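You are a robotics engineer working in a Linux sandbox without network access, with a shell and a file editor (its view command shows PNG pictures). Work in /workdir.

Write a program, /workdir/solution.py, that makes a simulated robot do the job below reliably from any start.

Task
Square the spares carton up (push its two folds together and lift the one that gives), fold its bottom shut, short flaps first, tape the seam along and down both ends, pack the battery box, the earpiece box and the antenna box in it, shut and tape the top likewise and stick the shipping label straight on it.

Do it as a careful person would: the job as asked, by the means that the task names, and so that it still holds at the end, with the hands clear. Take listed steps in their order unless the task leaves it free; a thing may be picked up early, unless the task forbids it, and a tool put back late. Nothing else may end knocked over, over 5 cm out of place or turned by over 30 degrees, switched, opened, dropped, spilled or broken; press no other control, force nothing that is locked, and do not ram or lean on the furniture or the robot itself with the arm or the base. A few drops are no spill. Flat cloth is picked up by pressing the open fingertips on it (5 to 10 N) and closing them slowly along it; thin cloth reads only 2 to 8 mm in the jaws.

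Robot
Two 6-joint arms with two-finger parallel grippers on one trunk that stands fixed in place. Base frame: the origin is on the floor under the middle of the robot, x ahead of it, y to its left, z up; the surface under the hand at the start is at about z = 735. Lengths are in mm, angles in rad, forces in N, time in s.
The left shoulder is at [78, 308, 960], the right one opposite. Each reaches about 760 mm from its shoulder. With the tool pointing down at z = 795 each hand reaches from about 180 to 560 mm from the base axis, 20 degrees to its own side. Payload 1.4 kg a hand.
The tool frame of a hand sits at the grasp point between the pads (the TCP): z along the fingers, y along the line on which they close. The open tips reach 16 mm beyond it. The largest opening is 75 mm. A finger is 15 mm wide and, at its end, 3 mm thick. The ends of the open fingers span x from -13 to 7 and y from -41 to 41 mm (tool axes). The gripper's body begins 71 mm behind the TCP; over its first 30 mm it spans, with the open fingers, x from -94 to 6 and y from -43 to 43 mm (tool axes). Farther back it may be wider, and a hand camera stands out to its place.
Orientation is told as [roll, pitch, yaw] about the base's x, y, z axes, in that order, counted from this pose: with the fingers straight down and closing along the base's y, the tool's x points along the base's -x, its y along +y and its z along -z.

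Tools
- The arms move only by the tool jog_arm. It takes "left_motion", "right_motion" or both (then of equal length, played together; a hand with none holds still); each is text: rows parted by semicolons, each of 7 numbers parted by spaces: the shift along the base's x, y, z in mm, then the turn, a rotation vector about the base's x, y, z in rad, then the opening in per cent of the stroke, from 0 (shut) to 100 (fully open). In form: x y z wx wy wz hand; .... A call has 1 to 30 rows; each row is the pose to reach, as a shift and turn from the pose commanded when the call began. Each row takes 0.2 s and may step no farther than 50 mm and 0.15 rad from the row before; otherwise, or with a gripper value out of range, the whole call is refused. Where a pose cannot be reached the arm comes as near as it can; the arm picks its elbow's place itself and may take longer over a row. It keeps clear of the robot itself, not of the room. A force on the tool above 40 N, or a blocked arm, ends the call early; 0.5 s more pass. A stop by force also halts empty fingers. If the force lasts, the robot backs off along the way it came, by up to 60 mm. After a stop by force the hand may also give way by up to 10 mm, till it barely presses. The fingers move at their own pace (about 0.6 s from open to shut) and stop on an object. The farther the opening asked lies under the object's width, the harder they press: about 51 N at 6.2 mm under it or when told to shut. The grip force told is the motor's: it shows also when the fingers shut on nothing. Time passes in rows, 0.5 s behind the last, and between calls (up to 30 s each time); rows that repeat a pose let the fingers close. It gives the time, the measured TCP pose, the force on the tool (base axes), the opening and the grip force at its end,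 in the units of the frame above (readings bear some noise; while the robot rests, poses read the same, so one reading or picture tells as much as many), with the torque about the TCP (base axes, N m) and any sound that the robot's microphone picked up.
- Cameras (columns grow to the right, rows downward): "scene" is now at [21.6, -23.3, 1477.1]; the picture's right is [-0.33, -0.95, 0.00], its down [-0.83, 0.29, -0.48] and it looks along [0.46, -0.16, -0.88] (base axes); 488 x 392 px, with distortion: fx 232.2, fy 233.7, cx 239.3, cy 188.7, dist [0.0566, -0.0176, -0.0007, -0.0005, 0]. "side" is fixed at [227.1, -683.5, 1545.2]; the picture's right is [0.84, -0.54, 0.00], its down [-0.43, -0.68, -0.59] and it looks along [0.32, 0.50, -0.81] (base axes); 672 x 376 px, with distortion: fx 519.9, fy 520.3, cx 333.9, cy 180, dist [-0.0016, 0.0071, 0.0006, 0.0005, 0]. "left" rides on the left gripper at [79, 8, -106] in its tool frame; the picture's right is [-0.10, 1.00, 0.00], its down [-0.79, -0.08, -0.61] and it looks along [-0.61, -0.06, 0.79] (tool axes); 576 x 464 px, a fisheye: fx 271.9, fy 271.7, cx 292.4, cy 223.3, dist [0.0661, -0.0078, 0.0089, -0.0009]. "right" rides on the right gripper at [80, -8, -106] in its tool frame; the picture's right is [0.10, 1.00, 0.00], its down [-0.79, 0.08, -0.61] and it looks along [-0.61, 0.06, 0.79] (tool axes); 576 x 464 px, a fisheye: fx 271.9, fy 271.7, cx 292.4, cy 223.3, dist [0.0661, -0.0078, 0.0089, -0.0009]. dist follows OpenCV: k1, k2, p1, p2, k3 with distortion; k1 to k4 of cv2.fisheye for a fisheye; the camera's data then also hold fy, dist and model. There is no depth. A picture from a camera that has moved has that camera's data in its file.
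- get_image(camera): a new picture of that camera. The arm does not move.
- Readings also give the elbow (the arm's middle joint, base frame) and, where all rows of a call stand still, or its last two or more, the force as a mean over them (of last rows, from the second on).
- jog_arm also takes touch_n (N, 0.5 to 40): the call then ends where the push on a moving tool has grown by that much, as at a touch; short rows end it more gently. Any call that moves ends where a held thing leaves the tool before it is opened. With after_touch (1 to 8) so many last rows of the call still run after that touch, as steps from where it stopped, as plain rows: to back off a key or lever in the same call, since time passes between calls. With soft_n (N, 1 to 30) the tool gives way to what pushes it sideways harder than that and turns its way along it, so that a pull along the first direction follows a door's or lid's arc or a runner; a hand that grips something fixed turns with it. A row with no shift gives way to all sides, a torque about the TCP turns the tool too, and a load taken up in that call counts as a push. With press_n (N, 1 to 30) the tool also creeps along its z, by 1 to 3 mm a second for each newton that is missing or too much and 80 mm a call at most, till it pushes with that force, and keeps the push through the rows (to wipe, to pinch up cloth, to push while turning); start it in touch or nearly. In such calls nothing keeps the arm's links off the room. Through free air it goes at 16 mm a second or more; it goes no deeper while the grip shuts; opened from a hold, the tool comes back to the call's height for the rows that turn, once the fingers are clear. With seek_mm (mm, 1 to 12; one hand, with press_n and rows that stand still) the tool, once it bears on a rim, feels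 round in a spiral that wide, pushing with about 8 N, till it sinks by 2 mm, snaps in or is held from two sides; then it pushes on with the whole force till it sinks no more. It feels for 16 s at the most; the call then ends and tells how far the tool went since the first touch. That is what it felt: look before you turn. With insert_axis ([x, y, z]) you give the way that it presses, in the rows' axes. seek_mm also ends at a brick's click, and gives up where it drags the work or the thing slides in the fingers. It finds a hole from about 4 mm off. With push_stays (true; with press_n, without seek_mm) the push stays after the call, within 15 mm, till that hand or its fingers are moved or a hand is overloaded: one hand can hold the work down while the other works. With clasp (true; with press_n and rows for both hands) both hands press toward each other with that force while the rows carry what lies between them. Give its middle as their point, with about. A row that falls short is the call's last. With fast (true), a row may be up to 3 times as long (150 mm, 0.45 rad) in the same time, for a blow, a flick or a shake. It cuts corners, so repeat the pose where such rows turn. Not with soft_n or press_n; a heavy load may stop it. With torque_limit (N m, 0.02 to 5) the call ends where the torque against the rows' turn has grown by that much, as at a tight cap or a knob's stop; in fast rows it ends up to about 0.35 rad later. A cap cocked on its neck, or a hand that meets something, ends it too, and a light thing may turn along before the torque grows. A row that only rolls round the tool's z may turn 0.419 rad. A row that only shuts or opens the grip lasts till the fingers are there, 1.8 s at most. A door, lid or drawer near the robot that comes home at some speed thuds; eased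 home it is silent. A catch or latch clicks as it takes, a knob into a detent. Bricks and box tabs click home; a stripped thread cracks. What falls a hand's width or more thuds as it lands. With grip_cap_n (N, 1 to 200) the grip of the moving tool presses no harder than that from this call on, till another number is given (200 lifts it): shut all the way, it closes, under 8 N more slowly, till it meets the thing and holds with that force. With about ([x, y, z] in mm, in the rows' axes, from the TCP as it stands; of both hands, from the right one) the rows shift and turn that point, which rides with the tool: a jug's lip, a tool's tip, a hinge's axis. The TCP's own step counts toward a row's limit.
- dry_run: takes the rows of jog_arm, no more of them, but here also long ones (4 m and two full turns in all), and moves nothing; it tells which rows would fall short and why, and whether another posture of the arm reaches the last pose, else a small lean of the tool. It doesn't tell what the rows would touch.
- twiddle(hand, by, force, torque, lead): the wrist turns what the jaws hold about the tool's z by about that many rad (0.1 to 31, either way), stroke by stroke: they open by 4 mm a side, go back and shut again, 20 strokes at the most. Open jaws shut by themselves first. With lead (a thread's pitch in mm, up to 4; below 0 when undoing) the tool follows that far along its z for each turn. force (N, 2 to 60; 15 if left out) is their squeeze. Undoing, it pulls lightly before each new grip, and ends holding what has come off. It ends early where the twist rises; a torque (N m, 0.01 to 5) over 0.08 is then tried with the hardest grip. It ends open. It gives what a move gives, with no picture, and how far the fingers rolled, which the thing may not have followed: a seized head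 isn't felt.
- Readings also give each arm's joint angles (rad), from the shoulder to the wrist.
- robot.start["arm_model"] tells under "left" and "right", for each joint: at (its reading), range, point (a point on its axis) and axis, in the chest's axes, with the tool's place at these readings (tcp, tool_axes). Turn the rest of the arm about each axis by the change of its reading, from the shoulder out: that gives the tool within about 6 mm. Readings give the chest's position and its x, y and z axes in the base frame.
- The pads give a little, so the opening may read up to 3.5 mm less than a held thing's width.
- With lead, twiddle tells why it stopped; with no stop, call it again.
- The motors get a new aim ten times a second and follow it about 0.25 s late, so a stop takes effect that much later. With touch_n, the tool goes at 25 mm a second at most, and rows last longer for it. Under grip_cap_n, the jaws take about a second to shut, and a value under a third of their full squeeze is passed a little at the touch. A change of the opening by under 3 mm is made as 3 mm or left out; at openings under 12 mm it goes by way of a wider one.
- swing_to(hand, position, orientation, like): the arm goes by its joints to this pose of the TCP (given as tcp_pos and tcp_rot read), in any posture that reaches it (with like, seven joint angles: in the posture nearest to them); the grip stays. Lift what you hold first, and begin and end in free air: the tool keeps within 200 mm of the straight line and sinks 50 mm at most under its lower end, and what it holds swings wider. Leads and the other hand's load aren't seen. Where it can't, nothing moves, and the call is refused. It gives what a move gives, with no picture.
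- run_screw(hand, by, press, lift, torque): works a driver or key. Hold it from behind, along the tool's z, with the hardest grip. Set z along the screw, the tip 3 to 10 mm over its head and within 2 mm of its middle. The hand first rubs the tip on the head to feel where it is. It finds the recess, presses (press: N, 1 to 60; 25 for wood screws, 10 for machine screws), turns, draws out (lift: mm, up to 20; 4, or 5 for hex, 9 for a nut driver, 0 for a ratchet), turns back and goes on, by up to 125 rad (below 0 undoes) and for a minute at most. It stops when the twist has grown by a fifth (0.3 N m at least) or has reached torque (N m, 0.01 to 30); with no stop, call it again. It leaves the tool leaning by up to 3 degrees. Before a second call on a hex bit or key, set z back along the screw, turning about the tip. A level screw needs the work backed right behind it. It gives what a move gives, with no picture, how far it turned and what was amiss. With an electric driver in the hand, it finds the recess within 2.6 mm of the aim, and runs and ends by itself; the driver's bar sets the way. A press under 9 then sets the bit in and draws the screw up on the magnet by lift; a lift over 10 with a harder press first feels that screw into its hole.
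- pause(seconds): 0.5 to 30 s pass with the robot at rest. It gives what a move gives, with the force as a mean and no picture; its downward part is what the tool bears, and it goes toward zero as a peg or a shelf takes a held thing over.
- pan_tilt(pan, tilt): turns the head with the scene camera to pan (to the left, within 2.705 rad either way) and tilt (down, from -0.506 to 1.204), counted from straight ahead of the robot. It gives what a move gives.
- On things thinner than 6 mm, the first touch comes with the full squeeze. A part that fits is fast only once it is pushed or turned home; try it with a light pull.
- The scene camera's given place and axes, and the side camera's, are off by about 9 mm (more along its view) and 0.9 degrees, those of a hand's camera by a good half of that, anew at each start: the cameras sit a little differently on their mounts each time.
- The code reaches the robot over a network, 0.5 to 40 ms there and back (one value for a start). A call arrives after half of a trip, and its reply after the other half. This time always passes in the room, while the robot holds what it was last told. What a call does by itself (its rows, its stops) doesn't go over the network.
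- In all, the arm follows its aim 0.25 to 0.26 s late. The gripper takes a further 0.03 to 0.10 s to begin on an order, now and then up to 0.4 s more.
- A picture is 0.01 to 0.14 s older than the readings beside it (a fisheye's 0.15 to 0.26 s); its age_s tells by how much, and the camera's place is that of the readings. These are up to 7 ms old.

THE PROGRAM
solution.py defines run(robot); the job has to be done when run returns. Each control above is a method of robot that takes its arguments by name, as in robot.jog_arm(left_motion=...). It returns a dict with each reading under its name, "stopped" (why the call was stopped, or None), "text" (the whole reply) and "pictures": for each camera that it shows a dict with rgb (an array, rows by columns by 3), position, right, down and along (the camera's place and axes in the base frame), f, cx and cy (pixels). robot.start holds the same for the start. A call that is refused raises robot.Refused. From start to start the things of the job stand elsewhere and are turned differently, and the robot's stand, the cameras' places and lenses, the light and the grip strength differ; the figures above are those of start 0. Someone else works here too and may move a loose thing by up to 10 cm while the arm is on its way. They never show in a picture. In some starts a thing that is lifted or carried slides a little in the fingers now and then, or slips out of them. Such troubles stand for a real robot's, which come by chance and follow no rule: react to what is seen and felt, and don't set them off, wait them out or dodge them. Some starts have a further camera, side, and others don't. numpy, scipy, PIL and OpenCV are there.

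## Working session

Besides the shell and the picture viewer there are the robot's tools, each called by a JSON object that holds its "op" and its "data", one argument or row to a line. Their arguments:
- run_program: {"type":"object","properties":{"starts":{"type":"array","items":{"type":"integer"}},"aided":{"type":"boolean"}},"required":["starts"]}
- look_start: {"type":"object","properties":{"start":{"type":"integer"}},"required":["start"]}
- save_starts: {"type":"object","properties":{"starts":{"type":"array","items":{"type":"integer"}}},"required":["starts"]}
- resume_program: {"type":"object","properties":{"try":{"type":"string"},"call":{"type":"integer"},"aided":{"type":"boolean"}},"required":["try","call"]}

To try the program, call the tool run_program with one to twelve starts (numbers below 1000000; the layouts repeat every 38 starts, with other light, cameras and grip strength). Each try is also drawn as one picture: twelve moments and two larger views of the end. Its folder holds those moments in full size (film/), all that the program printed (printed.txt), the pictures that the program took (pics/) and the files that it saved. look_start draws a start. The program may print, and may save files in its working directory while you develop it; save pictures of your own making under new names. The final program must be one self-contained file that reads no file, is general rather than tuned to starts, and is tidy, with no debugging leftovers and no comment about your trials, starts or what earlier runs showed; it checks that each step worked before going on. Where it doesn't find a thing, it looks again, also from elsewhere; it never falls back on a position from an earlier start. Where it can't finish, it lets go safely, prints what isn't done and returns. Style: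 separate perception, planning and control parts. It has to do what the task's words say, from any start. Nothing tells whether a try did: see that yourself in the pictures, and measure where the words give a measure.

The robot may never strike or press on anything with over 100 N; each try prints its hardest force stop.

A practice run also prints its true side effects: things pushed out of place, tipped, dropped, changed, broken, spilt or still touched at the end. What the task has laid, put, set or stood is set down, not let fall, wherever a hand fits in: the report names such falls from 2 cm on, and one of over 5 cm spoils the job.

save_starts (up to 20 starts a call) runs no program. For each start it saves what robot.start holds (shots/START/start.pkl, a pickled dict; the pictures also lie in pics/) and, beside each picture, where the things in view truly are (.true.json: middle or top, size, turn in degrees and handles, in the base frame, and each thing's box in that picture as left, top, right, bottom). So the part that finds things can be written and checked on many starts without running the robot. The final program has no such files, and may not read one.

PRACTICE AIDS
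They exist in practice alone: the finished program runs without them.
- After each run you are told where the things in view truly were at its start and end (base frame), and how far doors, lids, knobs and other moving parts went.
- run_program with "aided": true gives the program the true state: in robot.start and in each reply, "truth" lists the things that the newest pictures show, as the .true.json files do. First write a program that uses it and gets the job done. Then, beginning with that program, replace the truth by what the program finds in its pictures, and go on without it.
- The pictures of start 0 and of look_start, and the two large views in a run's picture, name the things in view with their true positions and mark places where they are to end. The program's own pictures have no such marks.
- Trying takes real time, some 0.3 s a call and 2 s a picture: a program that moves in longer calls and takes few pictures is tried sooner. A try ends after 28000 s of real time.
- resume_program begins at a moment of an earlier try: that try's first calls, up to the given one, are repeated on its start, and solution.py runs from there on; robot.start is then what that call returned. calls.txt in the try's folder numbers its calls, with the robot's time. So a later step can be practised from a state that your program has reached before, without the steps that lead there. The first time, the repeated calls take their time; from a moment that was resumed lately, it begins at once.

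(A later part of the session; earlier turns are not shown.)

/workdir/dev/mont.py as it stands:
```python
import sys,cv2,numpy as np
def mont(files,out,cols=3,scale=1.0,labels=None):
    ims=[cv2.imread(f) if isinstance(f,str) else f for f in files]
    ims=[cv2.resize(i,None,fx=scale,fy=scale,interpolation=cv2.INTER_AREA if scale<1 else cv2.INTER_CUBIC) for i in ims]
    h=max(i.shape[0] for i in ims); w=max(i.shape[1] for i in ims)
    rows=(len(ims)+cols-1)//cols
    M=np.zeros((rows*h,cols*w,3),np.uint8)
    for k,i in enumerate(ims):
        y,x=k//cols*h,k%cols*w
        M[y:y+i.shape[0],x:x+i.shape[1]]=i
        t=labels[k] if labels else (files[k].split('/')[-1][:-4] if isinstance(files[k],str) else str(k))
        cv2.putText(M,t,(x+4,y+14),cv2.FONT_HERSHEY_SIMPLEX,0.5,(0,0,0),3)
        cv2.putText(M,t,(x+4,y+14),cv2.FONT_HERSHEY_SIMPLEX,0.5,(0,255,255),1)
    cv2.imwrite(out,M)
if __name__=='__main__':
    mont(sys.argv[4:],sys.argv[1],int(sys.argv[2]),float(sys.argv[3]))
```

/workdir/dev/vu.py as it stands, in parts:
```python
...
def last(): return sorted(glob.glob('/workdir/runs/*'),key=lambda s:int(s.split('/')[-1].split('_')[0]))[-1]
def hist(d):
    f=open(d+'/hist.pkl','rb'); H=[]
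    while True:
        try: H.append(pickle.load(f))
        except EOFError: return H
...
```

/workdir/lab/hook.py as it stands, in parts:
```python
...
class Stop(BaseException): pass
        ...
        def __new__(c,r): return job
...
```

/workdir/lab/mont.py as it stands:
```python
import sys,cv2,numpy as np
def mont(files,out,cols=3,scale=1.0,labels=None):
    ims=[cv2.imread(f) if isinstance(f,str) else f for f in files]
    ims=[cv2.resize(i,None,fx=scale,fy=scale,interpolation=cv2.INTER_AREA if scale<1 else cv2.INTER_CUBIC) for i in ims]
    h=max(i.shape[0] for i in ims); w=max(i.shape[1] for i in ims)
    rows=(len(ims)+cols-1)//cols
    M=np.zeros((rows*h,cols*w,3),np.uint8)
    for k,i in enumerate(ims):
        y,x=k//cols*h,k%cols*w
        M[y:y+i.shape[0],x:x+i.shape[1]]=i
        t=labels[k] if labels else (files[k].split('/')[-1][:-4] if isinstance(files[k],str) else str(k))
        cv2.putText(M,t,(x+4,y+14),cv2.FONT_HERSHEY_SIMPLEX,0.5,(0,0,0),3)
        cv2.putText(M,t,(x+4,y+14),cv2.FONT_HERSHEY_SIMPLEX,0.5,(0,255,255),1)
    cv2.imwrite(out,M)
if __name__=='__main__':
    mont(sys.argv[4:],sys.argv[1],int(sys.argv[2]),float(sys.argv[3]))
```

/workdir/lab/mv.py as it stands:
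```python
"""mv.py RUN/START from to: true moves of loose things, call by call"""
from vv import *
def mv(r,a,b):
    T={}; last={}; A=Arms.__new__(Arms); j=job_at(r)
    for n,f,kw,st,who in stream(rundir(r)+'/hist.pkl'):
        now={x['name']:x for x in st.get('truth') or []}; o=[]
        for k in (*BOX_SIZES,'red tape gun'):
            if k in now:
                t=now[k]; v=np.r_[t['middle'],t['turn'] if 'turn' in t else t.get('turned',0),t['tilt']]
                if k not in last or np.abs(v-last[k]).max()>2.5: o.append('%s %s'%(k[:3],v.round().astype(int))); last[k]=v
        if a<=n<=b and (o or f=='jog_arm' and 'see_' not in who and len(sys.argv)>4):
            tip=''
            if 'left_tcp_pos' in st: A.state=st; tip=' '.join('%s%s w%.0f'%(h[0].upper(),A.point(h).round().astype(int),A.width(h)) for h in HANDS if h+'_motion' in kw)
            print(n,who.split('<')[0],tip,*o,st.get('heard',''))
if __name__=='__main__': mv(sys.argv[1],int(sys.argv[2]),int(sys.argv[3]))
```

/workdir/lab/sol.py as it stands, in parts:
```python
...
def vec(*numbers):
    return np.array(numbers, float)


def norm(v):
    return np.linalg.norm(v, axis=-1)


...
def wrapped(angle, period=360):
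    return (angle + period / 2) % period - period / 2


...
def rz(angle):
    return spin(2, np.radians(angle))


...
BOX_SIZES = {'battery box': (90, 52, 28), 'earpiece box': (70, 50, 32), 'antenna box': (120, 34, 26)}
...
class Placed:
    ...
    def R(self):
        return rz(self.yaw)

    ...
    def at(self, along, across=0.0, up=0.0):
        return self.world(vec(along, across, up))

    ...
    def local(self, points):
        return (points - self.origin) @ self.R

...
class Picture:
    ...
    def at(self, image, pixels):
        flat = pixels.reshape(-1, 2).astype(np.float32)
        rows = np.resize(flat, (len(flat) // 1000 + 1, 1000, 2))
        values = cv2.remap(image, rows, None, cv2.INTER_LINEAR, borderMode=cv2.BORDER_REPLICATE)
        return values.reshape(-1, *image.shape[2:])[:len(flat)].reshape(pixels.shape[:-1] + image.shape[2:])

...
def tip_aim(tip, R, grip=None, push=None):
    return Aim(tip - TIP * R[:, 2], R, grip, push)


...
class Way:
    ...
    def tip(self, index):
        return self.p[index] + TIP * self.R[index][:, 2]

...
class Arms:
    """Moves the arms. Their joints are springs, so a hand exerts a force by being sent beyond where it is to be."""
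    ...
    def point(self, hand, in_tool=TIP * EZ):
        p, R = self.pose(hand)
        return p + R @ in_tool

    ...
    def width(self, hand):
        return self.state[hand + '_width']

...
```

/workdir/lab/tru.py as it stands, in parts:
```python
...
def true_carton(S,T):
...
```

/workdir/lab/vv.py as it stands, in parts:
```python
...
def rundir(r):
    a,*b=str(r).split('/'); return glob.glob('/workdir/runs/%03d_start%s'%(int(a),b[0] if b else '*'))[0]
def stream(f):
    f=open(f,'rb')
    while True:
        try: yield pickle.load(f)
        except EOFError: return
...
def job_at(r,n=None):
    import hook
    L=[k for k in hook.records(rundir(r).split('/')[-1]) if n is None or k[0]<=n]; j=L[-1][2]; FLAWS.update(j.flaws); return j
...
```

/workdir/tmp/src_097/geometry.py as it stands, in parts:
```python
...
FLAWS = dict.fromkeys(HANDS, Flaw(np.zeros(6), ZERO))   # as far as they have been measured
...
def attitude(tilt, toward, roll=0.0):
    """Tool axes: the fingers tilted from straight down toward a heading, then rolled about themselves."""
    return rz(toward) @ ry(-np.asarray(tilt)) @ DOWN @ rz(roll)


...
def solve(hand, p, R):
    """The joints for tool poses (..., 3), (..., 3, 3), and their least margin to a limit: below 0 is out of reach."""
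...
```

```bash
cd /workdir && export OMP_NUM_THREADS=1 PYTHONPATH=$PYTHONPATH:lab:tmp && sed -i "s/np.r_\[t\['middle'\],t\['turn'\] if 'turn' in t else t.get('turned',0),/np.r_[t['centre'],t['yaw'],/" lab/mv.py; python3 lab/mv.py 98/2 70 100 v 2>&1 | tail -12;  for s in 1 8 9; do echo == $s; python3 lab/mv.py 98/$s 77 88 v 2>&1 | tail; done
```

```text
70 take_gun R[ 562 -618  750] w45 
71 take_gun R[ 564 -619  751] w22 
72 take_gun R[ 563 -617  773] w22 red [ 596 -592  786   18    0] 
73 put_gun R[ 435 -702  776] w22 red [ 471 -679  788   15    0] 
74 put_gun R[ 435 -704  756] w22 red [ 471 -680  767   15    1] 
75 put_gun R[ 431 -699  800] w45 red [ 470 -679  764   14    0] 
82 grip_box L[527 -25 801] w60 
84 grip_box L[527 -28 752] w60 
85 grip_box L[527 -27 750] w35 
86 slide_box L[542 166 746] w34 ear [ 247  132   25 -121   89] ant [541 159 748 154   0] thud
87 slide_box L[541 167 795] w51 
== 1
82 grip_box L[394  51 799] w75 bat [379  67 749 164   0] 
83 grip_box  bat [372  78 749 164   0] 
84 grip_box L[395  48 751] w75 bat [355 105 749 163   0] 
85 grip_box L[394  49 748] w0 
86 let_go L[394  49 748] w0 
87 let_go L[393  51 799] w0 
88 let_go L[394  50 874] w0 
== 8
82 grip_box L[329  50 800] w75 bat [331  33 749  -3   0] 
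83 grip_box  bat [331  19 749  -2   0] 
84 grip_box L[331  48 754] w75 bat [331  -8 749  -2   0] 
85 grip_box L[331  51 748] w0 
86 let_go L[331  51 748] w0 
87 let_go L[330  52 799] w0 
88 let_go L[330  51 876] w0 
== 9
82 grip_box L[497 248 797] w60 ant [481 258 748 180   0] 
83 grip_box  ant [475 260 748 180   0] 
84 grip_box L[502 248 753] w60 ant [444 272 748 180   0] 
85 grip_box L[501 253 754] w0 ant [444 266 751 177  10] 
86 let_go L[501 253 754] w0 
87 let_go L[498 252 799] w0 ant [444 267 748 177   0] 
88 let_go L[500 250 879] w0 
```

```bash
cd /workdir && export OMP_NUM_THREADS=1 PYTHONPATH=$PYTHONPATH:lab:tmp && cat > lab/pk.py <<'E'
"""pk.py RUN/START [from to]: packing in the true carton's axes"""
from vv import *
def pk(r,a=0,b=9999):
    T={}; last={}; A=Arms.__new__(Arms); j=job_at(r); K=None
    for n,f,kw,st,who in stream(rundir(r)+'/hist.pkl'):
        now={x['name']:x for x in st.get('truth') or []}; o=[]
        k=true_carton(S,now) if now else None
        if isinstance(k,Carton): K=k
        if K is None or not a<=n<=b or not who.split('<')[0] in('put_box','take_box','grip_box','let_go','spread_boxes') or f!='jog_arm': continue
        A.state=st; tip=A.point('left')
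        for k in BOX_SIZES:
            if k in now:
                t=now[k]; v=np.r_[K.local(vec(*t['centre']))[:2],t['centre'][2],wrapped(t['yaw']-K.yaw,180),t['tilt']]
                if k not in last or np.abs(v-last[k]).max()>2.5:
                    if 'put_box' in who or abs(v[0])<120 and abs(v[1])<85: o.append('%s %d %d %d y%d t%d'%(k[:3],*v))
                    elif norm(tip-t['centre'])<120: o.append('(%s tip %d %d %d t%d)'%(k[:3],*(tip-t['centre'])@rz(t['yaw']),t['tilt']))
                    last[k]=v
        print(n,who[:3],'%d %d %d w%.0f'%(*K.local(tip)[:2],tip[2],A.width('left')),*o,st.get('heard',''),(st['stopped'] or '')[-30:])
if __name__=='__main__': pk(sys.argv[1],*map(int,sys.argv[2:]))
E
python3 lab/pk.py 98/4 313 400; grep "^#377" runs/098_start4/log.txt | cut -c1-700
```

```text
318 gri -408 64 816 w75 (bat tip 28 -1 67 t0)  
320 gri -407 65 761 w75 (bat tip 28 30 12 t0)  
321 gri -407 51 761 w28 (bat tip 28 8 12 t0)  
322 let -404 58 761 w45  
323 let -404 58 761 w45  
324 let -426 72 792 w45  
325 let -434 76 864 w45  
331 gri -410 44 816 w75  
333 gri -406 44 746 w75 (bat tip 29 1 -2 t0) (ear tip 113 37 -4 t0)  
334 gri -407 42 745 w52  
335 tak -410 40 813 w52 (bat tip 27 -3 6 t16)  
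336 put 48 3 955 w52 bat 21 4 936 y1 t31 ear -294 85 751 y2 t0 ant -364 167 748 y35 t0  
337 put 48 3 792 w52 bat 18 3 780 y1 t19  
338 put 51 -30 757 w52 bat 18 -29 755 y1 t3  
339 put 54 -28 756 w61 bat 8 -30 755 y1 t3 ear -291 86 751 y2 t0 ant -361 168 748 y35 t0  
340 put 52 -27 794 w61  
341 put 57 5 959 w61  
348 gri -272 90 817 w75  
350 gri -272 90 746 w75  
351 gri -271 89 746 w49  
352 tak -274 87 812 w49 (ear tip -19 -1 -4 t1)  
353 put 52 2 964 w49 ear 29 1 960 y0 t14  
354 put 51 4 798 w49 ear 27 5 801 y1 t1  
355 put 47 36 755 w49 ear 22 35 758 y0 t0  
356 put 46 30 755 w59 bat 7 -32 755 y-2 t3 ear 7 29 757 y-4 t3 ant -362 164 748 y35 t0  
357 put 48 31 796 w59  
358 put 50 0 765 w0  
359 put 51 6 761 w30 bat 10 -42 755 y-10 t3 ant -365 156 748 y37 t0  
360 put 45 4 794 w30 ear 2 32 756 y-4 t3  
361 put 54 4 960 w30  
367 gri -333 183 818 w60 bat 8 -43 755 y-10 t3 ear 0 31 756 y-4 t3 (ant tip 44 1 70 t0)  
369 gri -330 183 747 w60 bat 10 -42 755 y-10 t3 ear 2 32 756 y-4 t3 (ant tip 44 0 0 t0)  
370 gri -330 182 746 w34 (ant tip 44 4 -1 t0)  
371 tak -331 179 812 w34 (ant tip 45 3 -2 t1)  
372 put 49 5 962 w34 ant 6 6 950 y-1 t14  
373 put 51 4 799 w34 ant 6 7 800 y-1 t1  
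374 put 66 3 778 w34 ear 9 30 767 y-4 t17 ant 20 3 794 y0 t17  
375 put 60 14 772 w33 ear 1 32 754 y-3 t0 ant 15 12 792 y1 t21  
376 put 60 -3 770 w33 ant 15 -1 792 y1 t22  
377 put 62 -1 773 w43 ant 12 1 783 y3 t5  
378 let 62 -1 774 w54  
379 let 62 -1 774 w54  
380 let 42 -2 786 w54  
381 let 34 -4 857 w54  
#377 t693 put_box<pack  L[ 454 -172  797] F[ 1 -1  0] w43.1  {'left hand out of reach, approached as far as the arm can': "row 1 (row 1: the arm can't take that pose from this posture; short by 0.0 mm and 0.087 rad)"} 
```

```bash
cd /workdir && export OMP_NUM_THREADS=1 PYTHONPATH=$PYTHONPATH:lab:tmp && python3 lab/pk.py 98/27 309 390 | grep -v " let " ; echo; python3 lab/pk.py 98/11 330 408 | grep  " put .* t\| tak"; echo;  python3 lab/pk.py 98/10 345 370 | grep  " put .* t\| tak"
```

```text
314 gri -233 102 815 w75 (bat tip -31 0 66 t0) (ear tip -83 41 64 t0)  
316 gri -227 109 758 w75 (bat tip -38 -60 9 t0)  
317 gri -228 103 747 w0 (bat tip -32 -51 -1 t0)  
337 gri -153 173 818 w75 (bat tip -30 0 69 t0) (ear tip -82 -15 67 t0)  
339 gri -153 173 748 w75  
340 gri -153 173 745 w59  
341 tak -160 172 806 w54 (bat tip -11 -3 22 t59)  
342 put 54 59 958 w52 bat 23 62 947 y-12 t12 ear -90 360 751 y73 t0 ant -260 179 748 y-7 t0  
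343 put 51 24 794 w52 bat 20 30 800 y-14 t22 ear -91 328 751 y73 t0 ant -262 147 748 y-7 t0  
344 put 44 -7 758 w52 bat 17 0 755 y-14 t2  
345 put 52 -8 756 w61 bat 13 1 755 y-14 t3 ear -83 326 751 y73 t0 ant -253 145 748 y-7 t0  
346 put 51 -7 795 w61  
347 put 65 22 961 w61  
354 gri -73 346 819 w75 bat 16 1 755 y-14 t3 (ear tip 21 0 68 t0)  
356 gri -71 346 753 w75  
357 gri -73 346 749 w49  
358 tak -76 347 809 w49 (ear tip 24 1 -1 t1)  
359 put 55 3 961 w49 bat 13 1 755 y-14 t3 ear 33 1 954 y-1 t14 ant -253 145 748 y-7 t0  
360 put 54 0 800 w49 ear 32 -3 799 y-1 t1  
361 put 63 30 786 w49 bat 15 1 758 y-14 t2 ear 41 27 787 y0 t3  
362 put 68 36 785 w49 bat 16 1 760 y-14 t5 ear 45 33 787 y0 t6  
363 put 68 22 786 w49 ear 46 21 788 y0 t7  
364 put 69 25 762 w59 bat 14 1 755 y-13 t3 ear 43 39 767 y-16 t90 ant -242 144 748 y-7 t0  
365 put 63 27 793 w59  
366 put 63 0 770 w0 bat 14 1 756 y-13 t0  
367 put 63 0 770 w30 bat 14 0 755 y-16 t3 ear 44 50 767 y-7 t90  
368 put 59 1 795 w30  
369 put 64 0 960 w30  
375 gri -192 137 818 w60  
377 gri -194 139 747 w60  
378 gri -195 139 747 w33  
379 tak -198 140 813 w33 (ant tip 47 3 -1 t1)  
380 put 53 2 965 w33 ant 2 -2 954 y-1 t14  
381 put 55 0 800 w33 ant 4 0 802 y-1 t1  
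382 put 59 -2 780 w33 bat 15 -1 756 y-16 t0 ant 10 -2 783 y0 t1  
383 put 61 6 780 w33 ant 11 4 785 y0 t2  
384 put 62 -9 780 w33 ant 12 -9 785 y1 t2  
385 put 64 -8 771 w43 ant 16 -8 783 y5 t2  
386 put 51 -6 796 w43 bat 16 0 755 y-15 t3  
387 put 55 1 962 w43  

339 tak -280 58 810 w52 (bat tip -32 3 -3 t2)  
340 put 21 2 951 w52 bat 20 -5 929 y2 t80 ear -208 282 751 y84 t0 ant -230 195 748 y-4 t0  
341 put 28 10 834 w52 bat 21 7 815 y-4 t68  
342 put 39 -10 802 w52 bat 23 -11 784 y-4 t53 ear -213 289 751 y83 t0 ant -236 203 748 y-5 t0  
343 put 32 -14 789 w52 bat 7 -17 776 y-1 t34  
344 put 29 -21 784 w52 bat 1 -22 773 y-3 t29 ear -199 303 751 y81 t0 ant -225 218 748 y-7 t0  
345 put 14 -22 769 w61 bat 10 -21 755 y-1 t3 ear -206 305 751 y81 t0 ant -232 220 748 y-7 t0  
368 tak -137 325 808 w49 (ear tip 26 -1 -4 t1)  
369 put 54 5 962 w49 bat 10 -21 755 y0 t3 ear 31 0 958 y1 t16 ant -176 220 748 y-11 t0  
370 put 52 6 808 w49 ear 28 1 809 y1 t2  
371 put 50 32 783 w49 ear 27 24 786 y3 t2 ant -181 212 748 y-10 t0  
372 put 48 40 778 w49 ear 24 33 781 y4 t3 ant -187 206 748 y-9 t0  
373 put 46 30 783 w49 ear 21 26 786 y3 t1  
374 put 37 28 788 w59 ear 11 34 757 y5 t3 ant -204 205 748 y-9 t0  
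398 tak -130 208 809 w33 (ant tip 45 5 0 t1)  
399 put 54 4 962 w33 ant 9 -2 950 y0 t14  
400 put 55 5 806 w33 ant 7 1 805 y1 t1  
401 put 57 4 786 w33 ant 9 1 786 y1 t1  
402 put 56 9 786 w33 ear 12 34 758 y6 t0  
403 put 53 3 785 w33 ant 5 0 787 y1 t3  
404 put 54 3 777 w43 ear 11 34 757 y5 t4 ant -2 -1 783 y1 t8  

345 put 53 4 800 w49 bat 8 -29 755 y1 t3 ear 24 0 803 y-2 t1 ant -277 101 748 y38 t0  
346 put 51 35 755 w49 ear 22 31 759 y-3 t1  
347 put 51 35 757 w59 ear 10 28 757 y-2 t3 ant -279 95 748 y39 t0  
350 put 52 5 760 w30 bat 12 -45 755 y-13 t3 ear 5 49 757 y21 t3  
362 tak -244 125 812 w33 (ant tip 49 0 0 t1)  
363 put 55 4 966 w33 ant 2 -4 954 y1 t14  
364 put 54 5 800 w33 ant 1 0 802 y1 t1  
365 put 53 3 755 w33 ear 5 50 757 y16 t3 ant 1 0 776 y0 t21  
366 put 51 4 755 w43 bat 11 -50 755 y-10 t3 ant -11 1 755 y-1 t0  
```

```bash
cd /workdir; export OMP_NUM_THREADS=1 PYTHONPATH=$PYTHONPATH:lab:tmp; for r in 97/0 97/5 97/6 97/7 98/1 98/8 98/9 98/10; do python3 lab/pk.py $r | grep -A1 "tak.*(bat tip" | cut -c1-62 | tr '\n' ' '; echo; done; python3 - <<'E'
from vv import *
for r,ns in (('98/27',(340,341)),('98/11',(338,339,340)),('98/4',(334,335))):
  for n,f,kw,st,who in stream(rundir(r)+'/hist.pkl'):
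    if n in ns: print(r,n,st['left_width'],st['left_grip_force'],st['left_wrist_force'],{k:v for k,v in st.items() if 'so far' in k})
E
```

```text
421 tak -85 201 803 w52 (bat tip 32 9 1 t2)   422 put 48 0 952 w52 bat 25 -10 940 y0 t20   
341 tak -330 88 812 w52 (bat tip -34 0 0 t1)   342 put 46 2 954 w52 bat 19 -6 950 y0 t13   
298 tak -199 23 810 w52 (bat tip -31 -1 -2 t1)   299 put 49 -1 948 w52 bat 17 -8 943 y2 t13   
325 tak -207 210 814 w21 (bat tip 27 -4 65 t0)  d pose is now  326 tak -206 208 815 w11   -- 342 tak -217 213 806 w52 (bat tip 33 0 0 t3)   343 put 49 3 948 w52 bat 26 -5 938 y0 t15   
319 tak -212 52 809 w52 (bat tip -32 -4 -3 t1)   320 put 49 0 954 w52 bat 18 -3 948 y-1 t13   
328 tak -206 -35 810 w52 (bat tip 32 0 -2 t2)   329 put 48 1 954 w52 bat 18 -3 946 y0 t12   
332 tak -267 -5 812 w52 (bat tip 30 0 0 t4)   333 put 49 0 954 w52 bat 19 0 942 y0 t17   
326 tak -217 53 810 w52 (bat tip 36 3 -2 t2)   327 put 51 4 953 w52 bat 12 -2 949 y-1 t13   
98/27 340 59.1 13.8 [-0.1, 0.1, 0.3] {}
98/27 341 54.1 6.2 [3.3, -3.2, -3.9] {}
98/11 338 52.4 9.7 [0.2, 0.1, 0.5] {'stops so far': '1, the hardest at 40 N'}
98/11 339 52.4 9.4 [2.3, -3.2, -1.9] {'stops so far': '1, the hardest at 40 N'}
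98/11 340 52.0 10.8 [-6.9, 8.0, -3.6] {'stops so far': '1, the hardest at 40 N'}
98/4 334 52.4 7.6 [0.7, 0.9, 1.6] {}
98/4 335 51.8 13.4 [1.5, 0.5, -3.8] {}
```

```bash
cd /workdir && export OMP_NUM_THREADS=1 PYTHONPATH=$PYTHONPATH:lab:tmp && sed -n '/^# .*arm/,$p' src/geometry.py | sed -n 1,100p | cut -c1-170; python3 - <<'E'
from vv import *
np.set_printoptions(precision=2)
j=job_at('98/4',363); print(FLAWS['left'])
for n,f,kw,st,who in stream(rundir('98/4')+'/hist.pkl'):
    if n in (374,375,376,377,378): print(n,st['left_joint angles'],kw['left_motion'][:130])
K=j.carton
for z,t in ((755,33),(755,28),(755,24),(965,48),(1030,52),(1030,58),(1030,64)):
    a=tip_aim(K.at(50,0,z-K.rim),K.R@attitude(t,0)); print(z,t,solve('left',a.p,a.R))
E
```

```text
Flaw(angles=array([-0., -0.,  0.,  0., -0.,  0.]), shift=array([13.8,  7.2, -4.4]))
374 [0.833, 1.115, 0.0, 0.942, 0.403, 1.382, -0.222] -1.2625 2.6288 -4.9949 0.0000 -0.0001 0.0000 0.0000; -1.2495 2.6146 -12.0123 0.0000 -0.0001 0.0000 0.0000; -1.2385 2.6027 -19.0309
375 [0.812, 1.133, 0.0, 0.923, 0.426, 1.379, -0.236] 2.1576 -0.2582 8.6054 -0.0039 -0.0033 -0.0002 0.0000; 4.2922 -0.4835 17.2246 -0.0078 -0.0067 -0.0003 0.0000; 6.4030 -0.6754 25.856
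376 [0.845, 1.105, 0.0, 0.983, 0.391, 1.396, -0.213] -1.9174 -2.2993 8.6396 -0.0039 -0.0031 -0.0002 0.0000; -3.8687 -4.5786 17.2845 -0.0078 -0.0061 -0.0004 0.0000; -5.8540 -6.8373 25.
377 [0.843, 1.101, 0.0, 0.984, 0.377, 1.398, -0.213] 0.0000 0.0000 0.0000 0.0000 -0.0000 0.0000 57.3333; 0.0000 0.0000 0.0000 0.0000 0.0000 -0.0000 57.3333; 0.0000 0.0000 0.0000 0.000
378 [0.843, 1.101, 0.0, 0.981, 0.384, 1.398, -0.213] 0.0000 0.0000 0.0000 0.0000 0.0000 0.0000 72.4667; 0.0000 0.0000 0.0000 0.0000 0.0000 0.0000 72.4667; 0.0000 0.0000 0.0000 0.0000 
755 33 (array([-0.8,  1.1, -0.6,  0.5,  0.1,  0.2]), np.float64(0.2709678777504314))
755 28 (array([-0.9,  1.3, -0.9,  0.7,  0.1,  0.2]), np.float64(0.05848109911306494))
755 24 (array([-0.9,  1.5, -1.3,  1. ,  0.1,  0.2]), np.float64(-0.11508828472505456))
965 48 (array([-0.8,  0.7, -0.5,  0.6,  0.2,  0.2]), np.float64(0.34120090611861825))
1030 52 (array([-0.8,  0.7, -0.7,  0.7,  0.2,  0.2]), np.float64(0.1905724078681999))
1030 58 (array([-0.8,  0.6, -0.4,  0.4,  0.2,  0.2]), np.float64(0.4521484614646772))
1030 64 (array([-0.8,  0.5, -0.2,  0.2,  0.3,  0.1]), np.float64(0.7057066290873121))
```

```bash
cd /workdir && export OMP_NUM_THREADS=1 PYTHONPATH=$PYTHONPATH:lab:tmp && python3 lab/mv.py 98/11 553 572 | cut -c1-110; python3 lab/mv.py 98/3 318 334 | cut -c1-110; python3 lab/tapes.py 98 2>&1 | cut -c1-230 | grep -v "^$" | head -32
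```

```text
554 take_gun R[ 402 -670  768] w22 red [ 423 -632  785   33    1] 
555 tape R[ 410 -669  851] w0 red [ 422 -647  764   36    0] 
569 take_gun R[ 403 -684  766] w22 red [ 422 -645  781   36    1] 
570 put_gun R[ 405 -673  770] w22 red [ 424 -636  785   33    1] 
571 put_gun R[ 405 -673  749] w22 red [ 424 -636  766   33    1] 
327 take_gun R[ 485 -610  771] w22 red [ 512 -575  787   32    1] 
328 tape R[ 495 -611  857] w0 red [ 506 -598  764   32    0] 
098/1 #222 B climb 0mm 0° 2/-54 4/-35 4/-15 | top -22..5 | down 3mm 0° -8/-23 -4/-37 -3/-54 -2/-57  snap38 
098/1 #428 U climb 3mm 0° 1/-42 1/-33 0/-14 | top -17..3 | down 2mm 0° -8/-21 -4/-38 -3/-43 -2/-43  snap41 
098/10 #232 B climb 2mm 0° 7/-57 7/-37 5/-18 | top -9..9 | down 2mm 0° -1/-23 2/-36 6/-53 6/-55  snap38 
098/10 #437 U climb 2mm 0° 2/-47 4/-39 5/-20 | top -5..7 | down 2mm 0° -2/-26 3/-37 6/-43 8/-44  snap15 snap38 
098/11 #232 B climb 20mm 6° -9/-53 -7/-52 2/-51 -3/-35 4/-25 | top -20..6 | down 7mm 2° -3/-19 2/-34 6/-50 6/-53  snap38 
098/11 #589 U climb 2mm 0° 6/-39 6/-31 6/-13 | top -21..3 | down 1mm 0° -9/-21 -6/-33 -5/-40 -3/-41  snap38 
098/18 #275 B climb 0mm 1° 3/-50 0/-34 2/-12 | top -18..4 | down 1mm 0° -8/-22 -3/-39 0/-55 0/-57  snap38 
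098/2 #300 B climb 0mm 0° 2/-52 5/-35 7/-14 | top -15..7 | down 1mm 0° -2/-19 -1/-35 2/-53 3/-54  snap41 
098/27 #221 B climb 11mm 4° 0/-48 -8/-33 -1/-25 -2/-27 0/-10 | top -29..5 | down 2mm 1° -10/-24 -6/-34 -2/-53 0/-55  snap41 
098/3 #278 B climb 2mm 1° 9/-58 14/-39 14/-17 | top -19..5 | down 2mm 0° -5/-20 -2/-33 0/-52 2/-53  snap26 snap41 
098/3 #354 B climb 2mm 0° 11/-56 11/-35 10/-14 | top -19..5 | down 1mm 0° -8/-18 -3/-34 -1/-52 1/-54  snap26 snap41 
098/3 #428 B climb 0mm 0° 10/-53 16/-37 16/-18 | top -13..9 | down 0mm 0° -3/-18 -1/-33 1/-50 4/-52  snap41 
098/3 #486 B climb 1mm 0° 11/-56 13/-38 13/-16 | top -12..6 | down 1mm 0° -7/-20 -1/-33 1/-50 1/-51  snap26 snap41 
098/3 #544 B climb 1mm 0° 12/-55 12/-36 13/-15 | top -24..6 | down 0mm 0° -9/-18 -5/-36 -3/-54 -1/-54  snap26 snap41 
098/3 #604 B climb 1mm 0° 10/-55 13/-39 13/-19 | top -24..5 | down 1mm 0° -10/-20 -6/-34 -1/-51 0/-53  snap26 snap41 
098/3 #662 B climb 1mm 0° 12/-54 15/-38 13/-16 | top -24..7 | down 1mm 1° -5/-20 -2/-33 0/-50 1/-53  snap26 snap41 
098/3 #720 B climb 0mm 0° 12/-55 13/-38 13/-18 | top -20..6 | down 0mm 0° -6/-19 0/-34 2/-52 1/-53  snap26 snap41 
098/3 #778 B climb 0mm 0° 10/-57 11/-37 12/-18 | top -22..5 | down 1mm 0° -9/-19 -1/-32 3/-51 4/-53  snap26 snap41 
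098/3 #852 B climb 0mm 0° 11/-54 13/-38 14/-18 | top -18..11 | down 5mm 1° -5/-21 1/-35 3/-51 4/-53  snap26 snap38 
098/3 #910 B climb 0mm 0° 14/-51 16/-38 13/-18 | top -21..8 | down 1mm 0° -6/-19 -4/-33 0/-51 0/-54  snap26 snap41 !! Not done: tape the bottom;
098/4 #227 B climb 0mm 0° 2/-52 4/-33 3/-13 | top -24..5 | down 4mm 0° -16/-21 -10/-34 -6/-51 -2/-56  snap38 
098/8 #233 B climb 1mm 0° 4/-47 2/-36 5/-10 | top -21..5 | down 2mm 1° -13/-21 -7/-34 -4/-52 -2/-54  snap38 
098/8 #438 U climb 0mm 0° 4/-40 5/-30 3/-11 | top -20..6 | down 1mm 0° -12/-21 -6/-37 -3/-42 -3/-43  snap38 
098/9 #237 B climb 0mm 1° 3/-46 3/-33 3/-10 | top -27..4 | down 2mm 0° -15/-27 -8/-40 -4/-56 -1/-60  snap38 
098/9 #442 U climb 9mm 4° 8/-42 6/-36 5/-20 3/-15 6/-9 | top -18..9 | down 1mm 0° -4/-25 1/-39 3/-45 5/-45  snap41 
```

```bash
cd /workdir && f(){ awk -v a=$2 -v b=$3 '/^#[0-9]/{n=substr($1,2)+0} n>=a&&n<=b' runs/098_start$1/log.txt | grep "ROLLER\| aim \|TAPED\|SEE carton" | sed 's/  */ /g; s/\[ /[/g; s/\. / /g; s/\.\]/]/g' | cut -c1-130; }; f 3 262 320; echo; f 9 222 275 | sed -n '2,30p'; grep FLAW runs/098_start3/log.txt | cut -c1-200
```

```text
 SEE carton 496 -182 -42.2 B sk-3.1 LRFB 86 101 53 52 | true 494 -181 -43.0 B sk-0.6 LRFB 88 91 53 ?
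 SEE carton 496 -182 -42.2 B sk-2.7 LRFB 86 101 53 53 | true 494 -181 -43.0 B sk-0.6 LRFB 88 91 53 ?
 ROLLER read [96.6 2 48.5] seen [96.7 -6 48.5] true [91.3 -3.6 51.3] [13.4 0.2 2.2]
 aim [161.5 -60 14 ] read [164 0 -57] F [0 0 -0] true [161 6 -55] [12 2 3] 
 aim [152.5 -60 14 ] read [152 -0 -62] F [-0 -0 0] true [150 5 -61] [12 2 3] 
 aim [136.5 -58 14 -6.5] read [123 0 -61] F [-5 1 -1] true [139 9 -58] [11 2 2] 
 aim [136.5 -36 15 -6.5] read [121 4 -42] F [-6 -1 1] true [138 14 -39] [12 2 2] 
 aim [136.5 -18 15 -6.5] read [120 3 -20] F [-6 -0 1] true [136 14 -17] [12 2 2] rip
 aim [115.5 17 26 0 3 ] read [109 -2 14] F [-0 -0 -2] true [107 2 18] [23 1 2] snap, rip
 aim [113.5 17 26 0 7 ] read [111 -3 15] F [0 0 -6] true [109 3 18] [23 1 3] 
 aim [90 17 29.5 -0.5 7.5] read [90 -2 14] F [-1 -0 -7] true [90 2 18] [27 1 2] rip
 aim [50 17 35 -0.5 7.5] read [48 -0 14] F [-0 0 -7] true [47 3 18] [33 1 2] rip
 aim [10 17 36.9 -0.5 7.5] read [11 -0 14] F [-1 0 -7] true [10 5 17] [35 1 1] rip
 aim [-35 17 39 -0.5 7.5] read [-36 -1 13] F [-0 1 -7] true [-37 2 17] [37 -0 2] rip
 aim [-80 17 41.1 -0.5 7.5] read [-79 -0 13] F [-0 0 -7] true [-80 2 17] [40 0 2] rip
 aim [-112 17 42 0 6.5] read [-107 -3 14] F [0 0 -6] true [-108 1 17] [42 0 2] rip
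 aim [-128 17 42 0 6.5] read [-137 -21 -19] F [0 0 -2] true [-139 -19 -18] [40 -6 3] 
 aim [-142.5 -18 43 ] read [-142 2 -16] F [-0 -0 0] true [-145 7 -13] [44 2 3] 
 aim [-139.5 -18 43 ] read [-139 0 -18] F [-0 -0 0] true [-144 5 -16] [43 2 3] 
 aim [-136.5 -20 43 6.5 1.5] read [-127 -11 -21] F [5 -0 -1] true [-137 -5 -20] [44 1 2] rip
 aim [-136.5 -34 44 6.5 1 ] read [-127 -7 -33] F [6 1 -1] true [-136 -2 -33] [44 1 2] 
 aim [-136.5 -52 44 6.5 1 ] read [-127 -5 -51] F [7 1 -2] true [-137 0 -52] [44 1 1] rip
 aim [-136.5 -52 41 6.5 1 ] read [-127 -3 -54] F [6 0 -1] true [-137 2 -53] [42 1 1] snap
 aim [-171.5 50 35 ] read [-171 9 53] F [0 -0 -0] true [-177 11 54] [35 2 3] 
 SEE carton 496 -183 -42.0 B sk-2.4 LRFB 90 90 90 90 | true 492 -181 -42.0 B sk-0.6 LRFB 90 91 90 ?
 TAPED (-115.5, 0, 4) 1.0
 TAPED (-123.5, 0, -6) 1.0
 TAPED (123.5, 0, -6) 0.025

 SEE carton 503 -160 -42.1 B sk-1.5 LRFB 91 94 54 55 | true 506 -163 -43.0 B sk2.1 LRFB ? 90 53 ?
 ROLLER read [90 2.2 48 ] seen [88.6 3.2 46.5] true [80.5 2.6 58.4] [13.5 2 1.9]
 aim [161.5 -60 14 ] read [162 2 -57] F [0 -0 -0] true [155 7 -47] [13 2 -0] 
 aim [152.5 -60 14 ] read [154 0 -63] F [-0 -1 1] true [149 3 -54] [14 1 3] 
 aim [136.5 -58 14 -6.5] read [134 3 -56] F [-6 -0 -0] true [136 3 -46] [14 2 -0] 
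 aim [136.5 -36 15 -6.5] read [129 2 -43] F [-6 -1 1] true [136 3 -33] [14 1 -0] 
 aim [136.5 -18 15 -6.5] read [126 2 -21] F [-6 -0 1] true [134 3 -10] [13 1 1] rip
 aim [115.5 17 26 0 3 ] read [104 -7 8] F [0 -0 -2] true [94 -4 17] [23 0 1] rip
 aim [113.5 17 26 0 7 ] read [108 -4 15] F [1 2 -8] true [98 -1 17] [24 0 1] rip
 aim [90 17 29.5 -0.5 7.5] read [98 3 15] F [-1 -0 -7] true [89 4 17] [28 1 0] 
 aim [50 17 35 -0.5 7.5] read [55 2 16] F [-1 -1 -6] true [47 2 17] [35 0 1] rip
 aim [10 17 36.9 -0.5 7.5] read [11 2 17] F [-1 -0 -7] true [2 2 17] [36 -0 2] rip
 aim [-35 17 39 -0.5 7.5] read [-34 0 18] F [-1 -1 -6] true [-42 -0 17] [39 -0 2] rip, rip
 aim [-80 17 41.1 -0.5 7.5] read [-81 1 18] F [-1 -0 -7] true [-89 -1 17] [41 0 2] rip
 aim [-112 17 42 0 6.5] read [-108 -3 19] F [-0 0 -6] true [-116 -4 17] [43 -0 1] rip
 aim [-128 17 42 0 6.5] read [-140 -27 -25] F [-1 -1 1] true [-151 -27 -29] [40 -7 2] 
 aim [-142.5 -18 43 ] read [-142 1 -14] F [0 0 -1] true [-153 2 -19] [44 1 3] 
 aim [-139.5 -18 43 ] read [-140 1 -16] F [1 1 -1] true [-152 1 -20] [44 1 2] 
 aim [-136.5 -20 43 6.5 1.5] read [-119 -17 -22] F [4 -0 -1] true [-135 -15 -27] [46 -1 1] 
 aim [-136.5 -34 44 6.5 1 ] read [-119 -10 -34] F [5 0 -1] true [-136 -8 -40] [46 -1 1] rip
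 aim [-136.5 -52 44 6.5 1 ] read [-119 -5 -51] F [5 1 -1] true [-135 -4 -56] [47 -1 1] 
 aim [-136.5 -52 41 6.5 1 ] read [-119 -3 -55] F [4 -1 0] true [-136 -1 -60] [44 -1 1] 
 aim [-136.5 -52 38 6.5 1 ] read [-119 -3 -54] F [4 -1 0] true [-135 -2 -59] [41 -1 1] snap
 aim [-171.5 50 35 ] read [-170 14 52] F [-0 -1 0] true [-184 11 47] [35 1 3] 
   FLAW left 10 [-1.1 -1.2  3.4 -0.8 -1.9  0.3] [18.4  1.  -2.5] [4.2 0.7 2.5]
   FLAW right 10 [-0.  -1.1  1.3 -1.1  1.8 -3.1] [ 3.4 10.7 -3.7] [ 0.5 -2.4  7.2]
```

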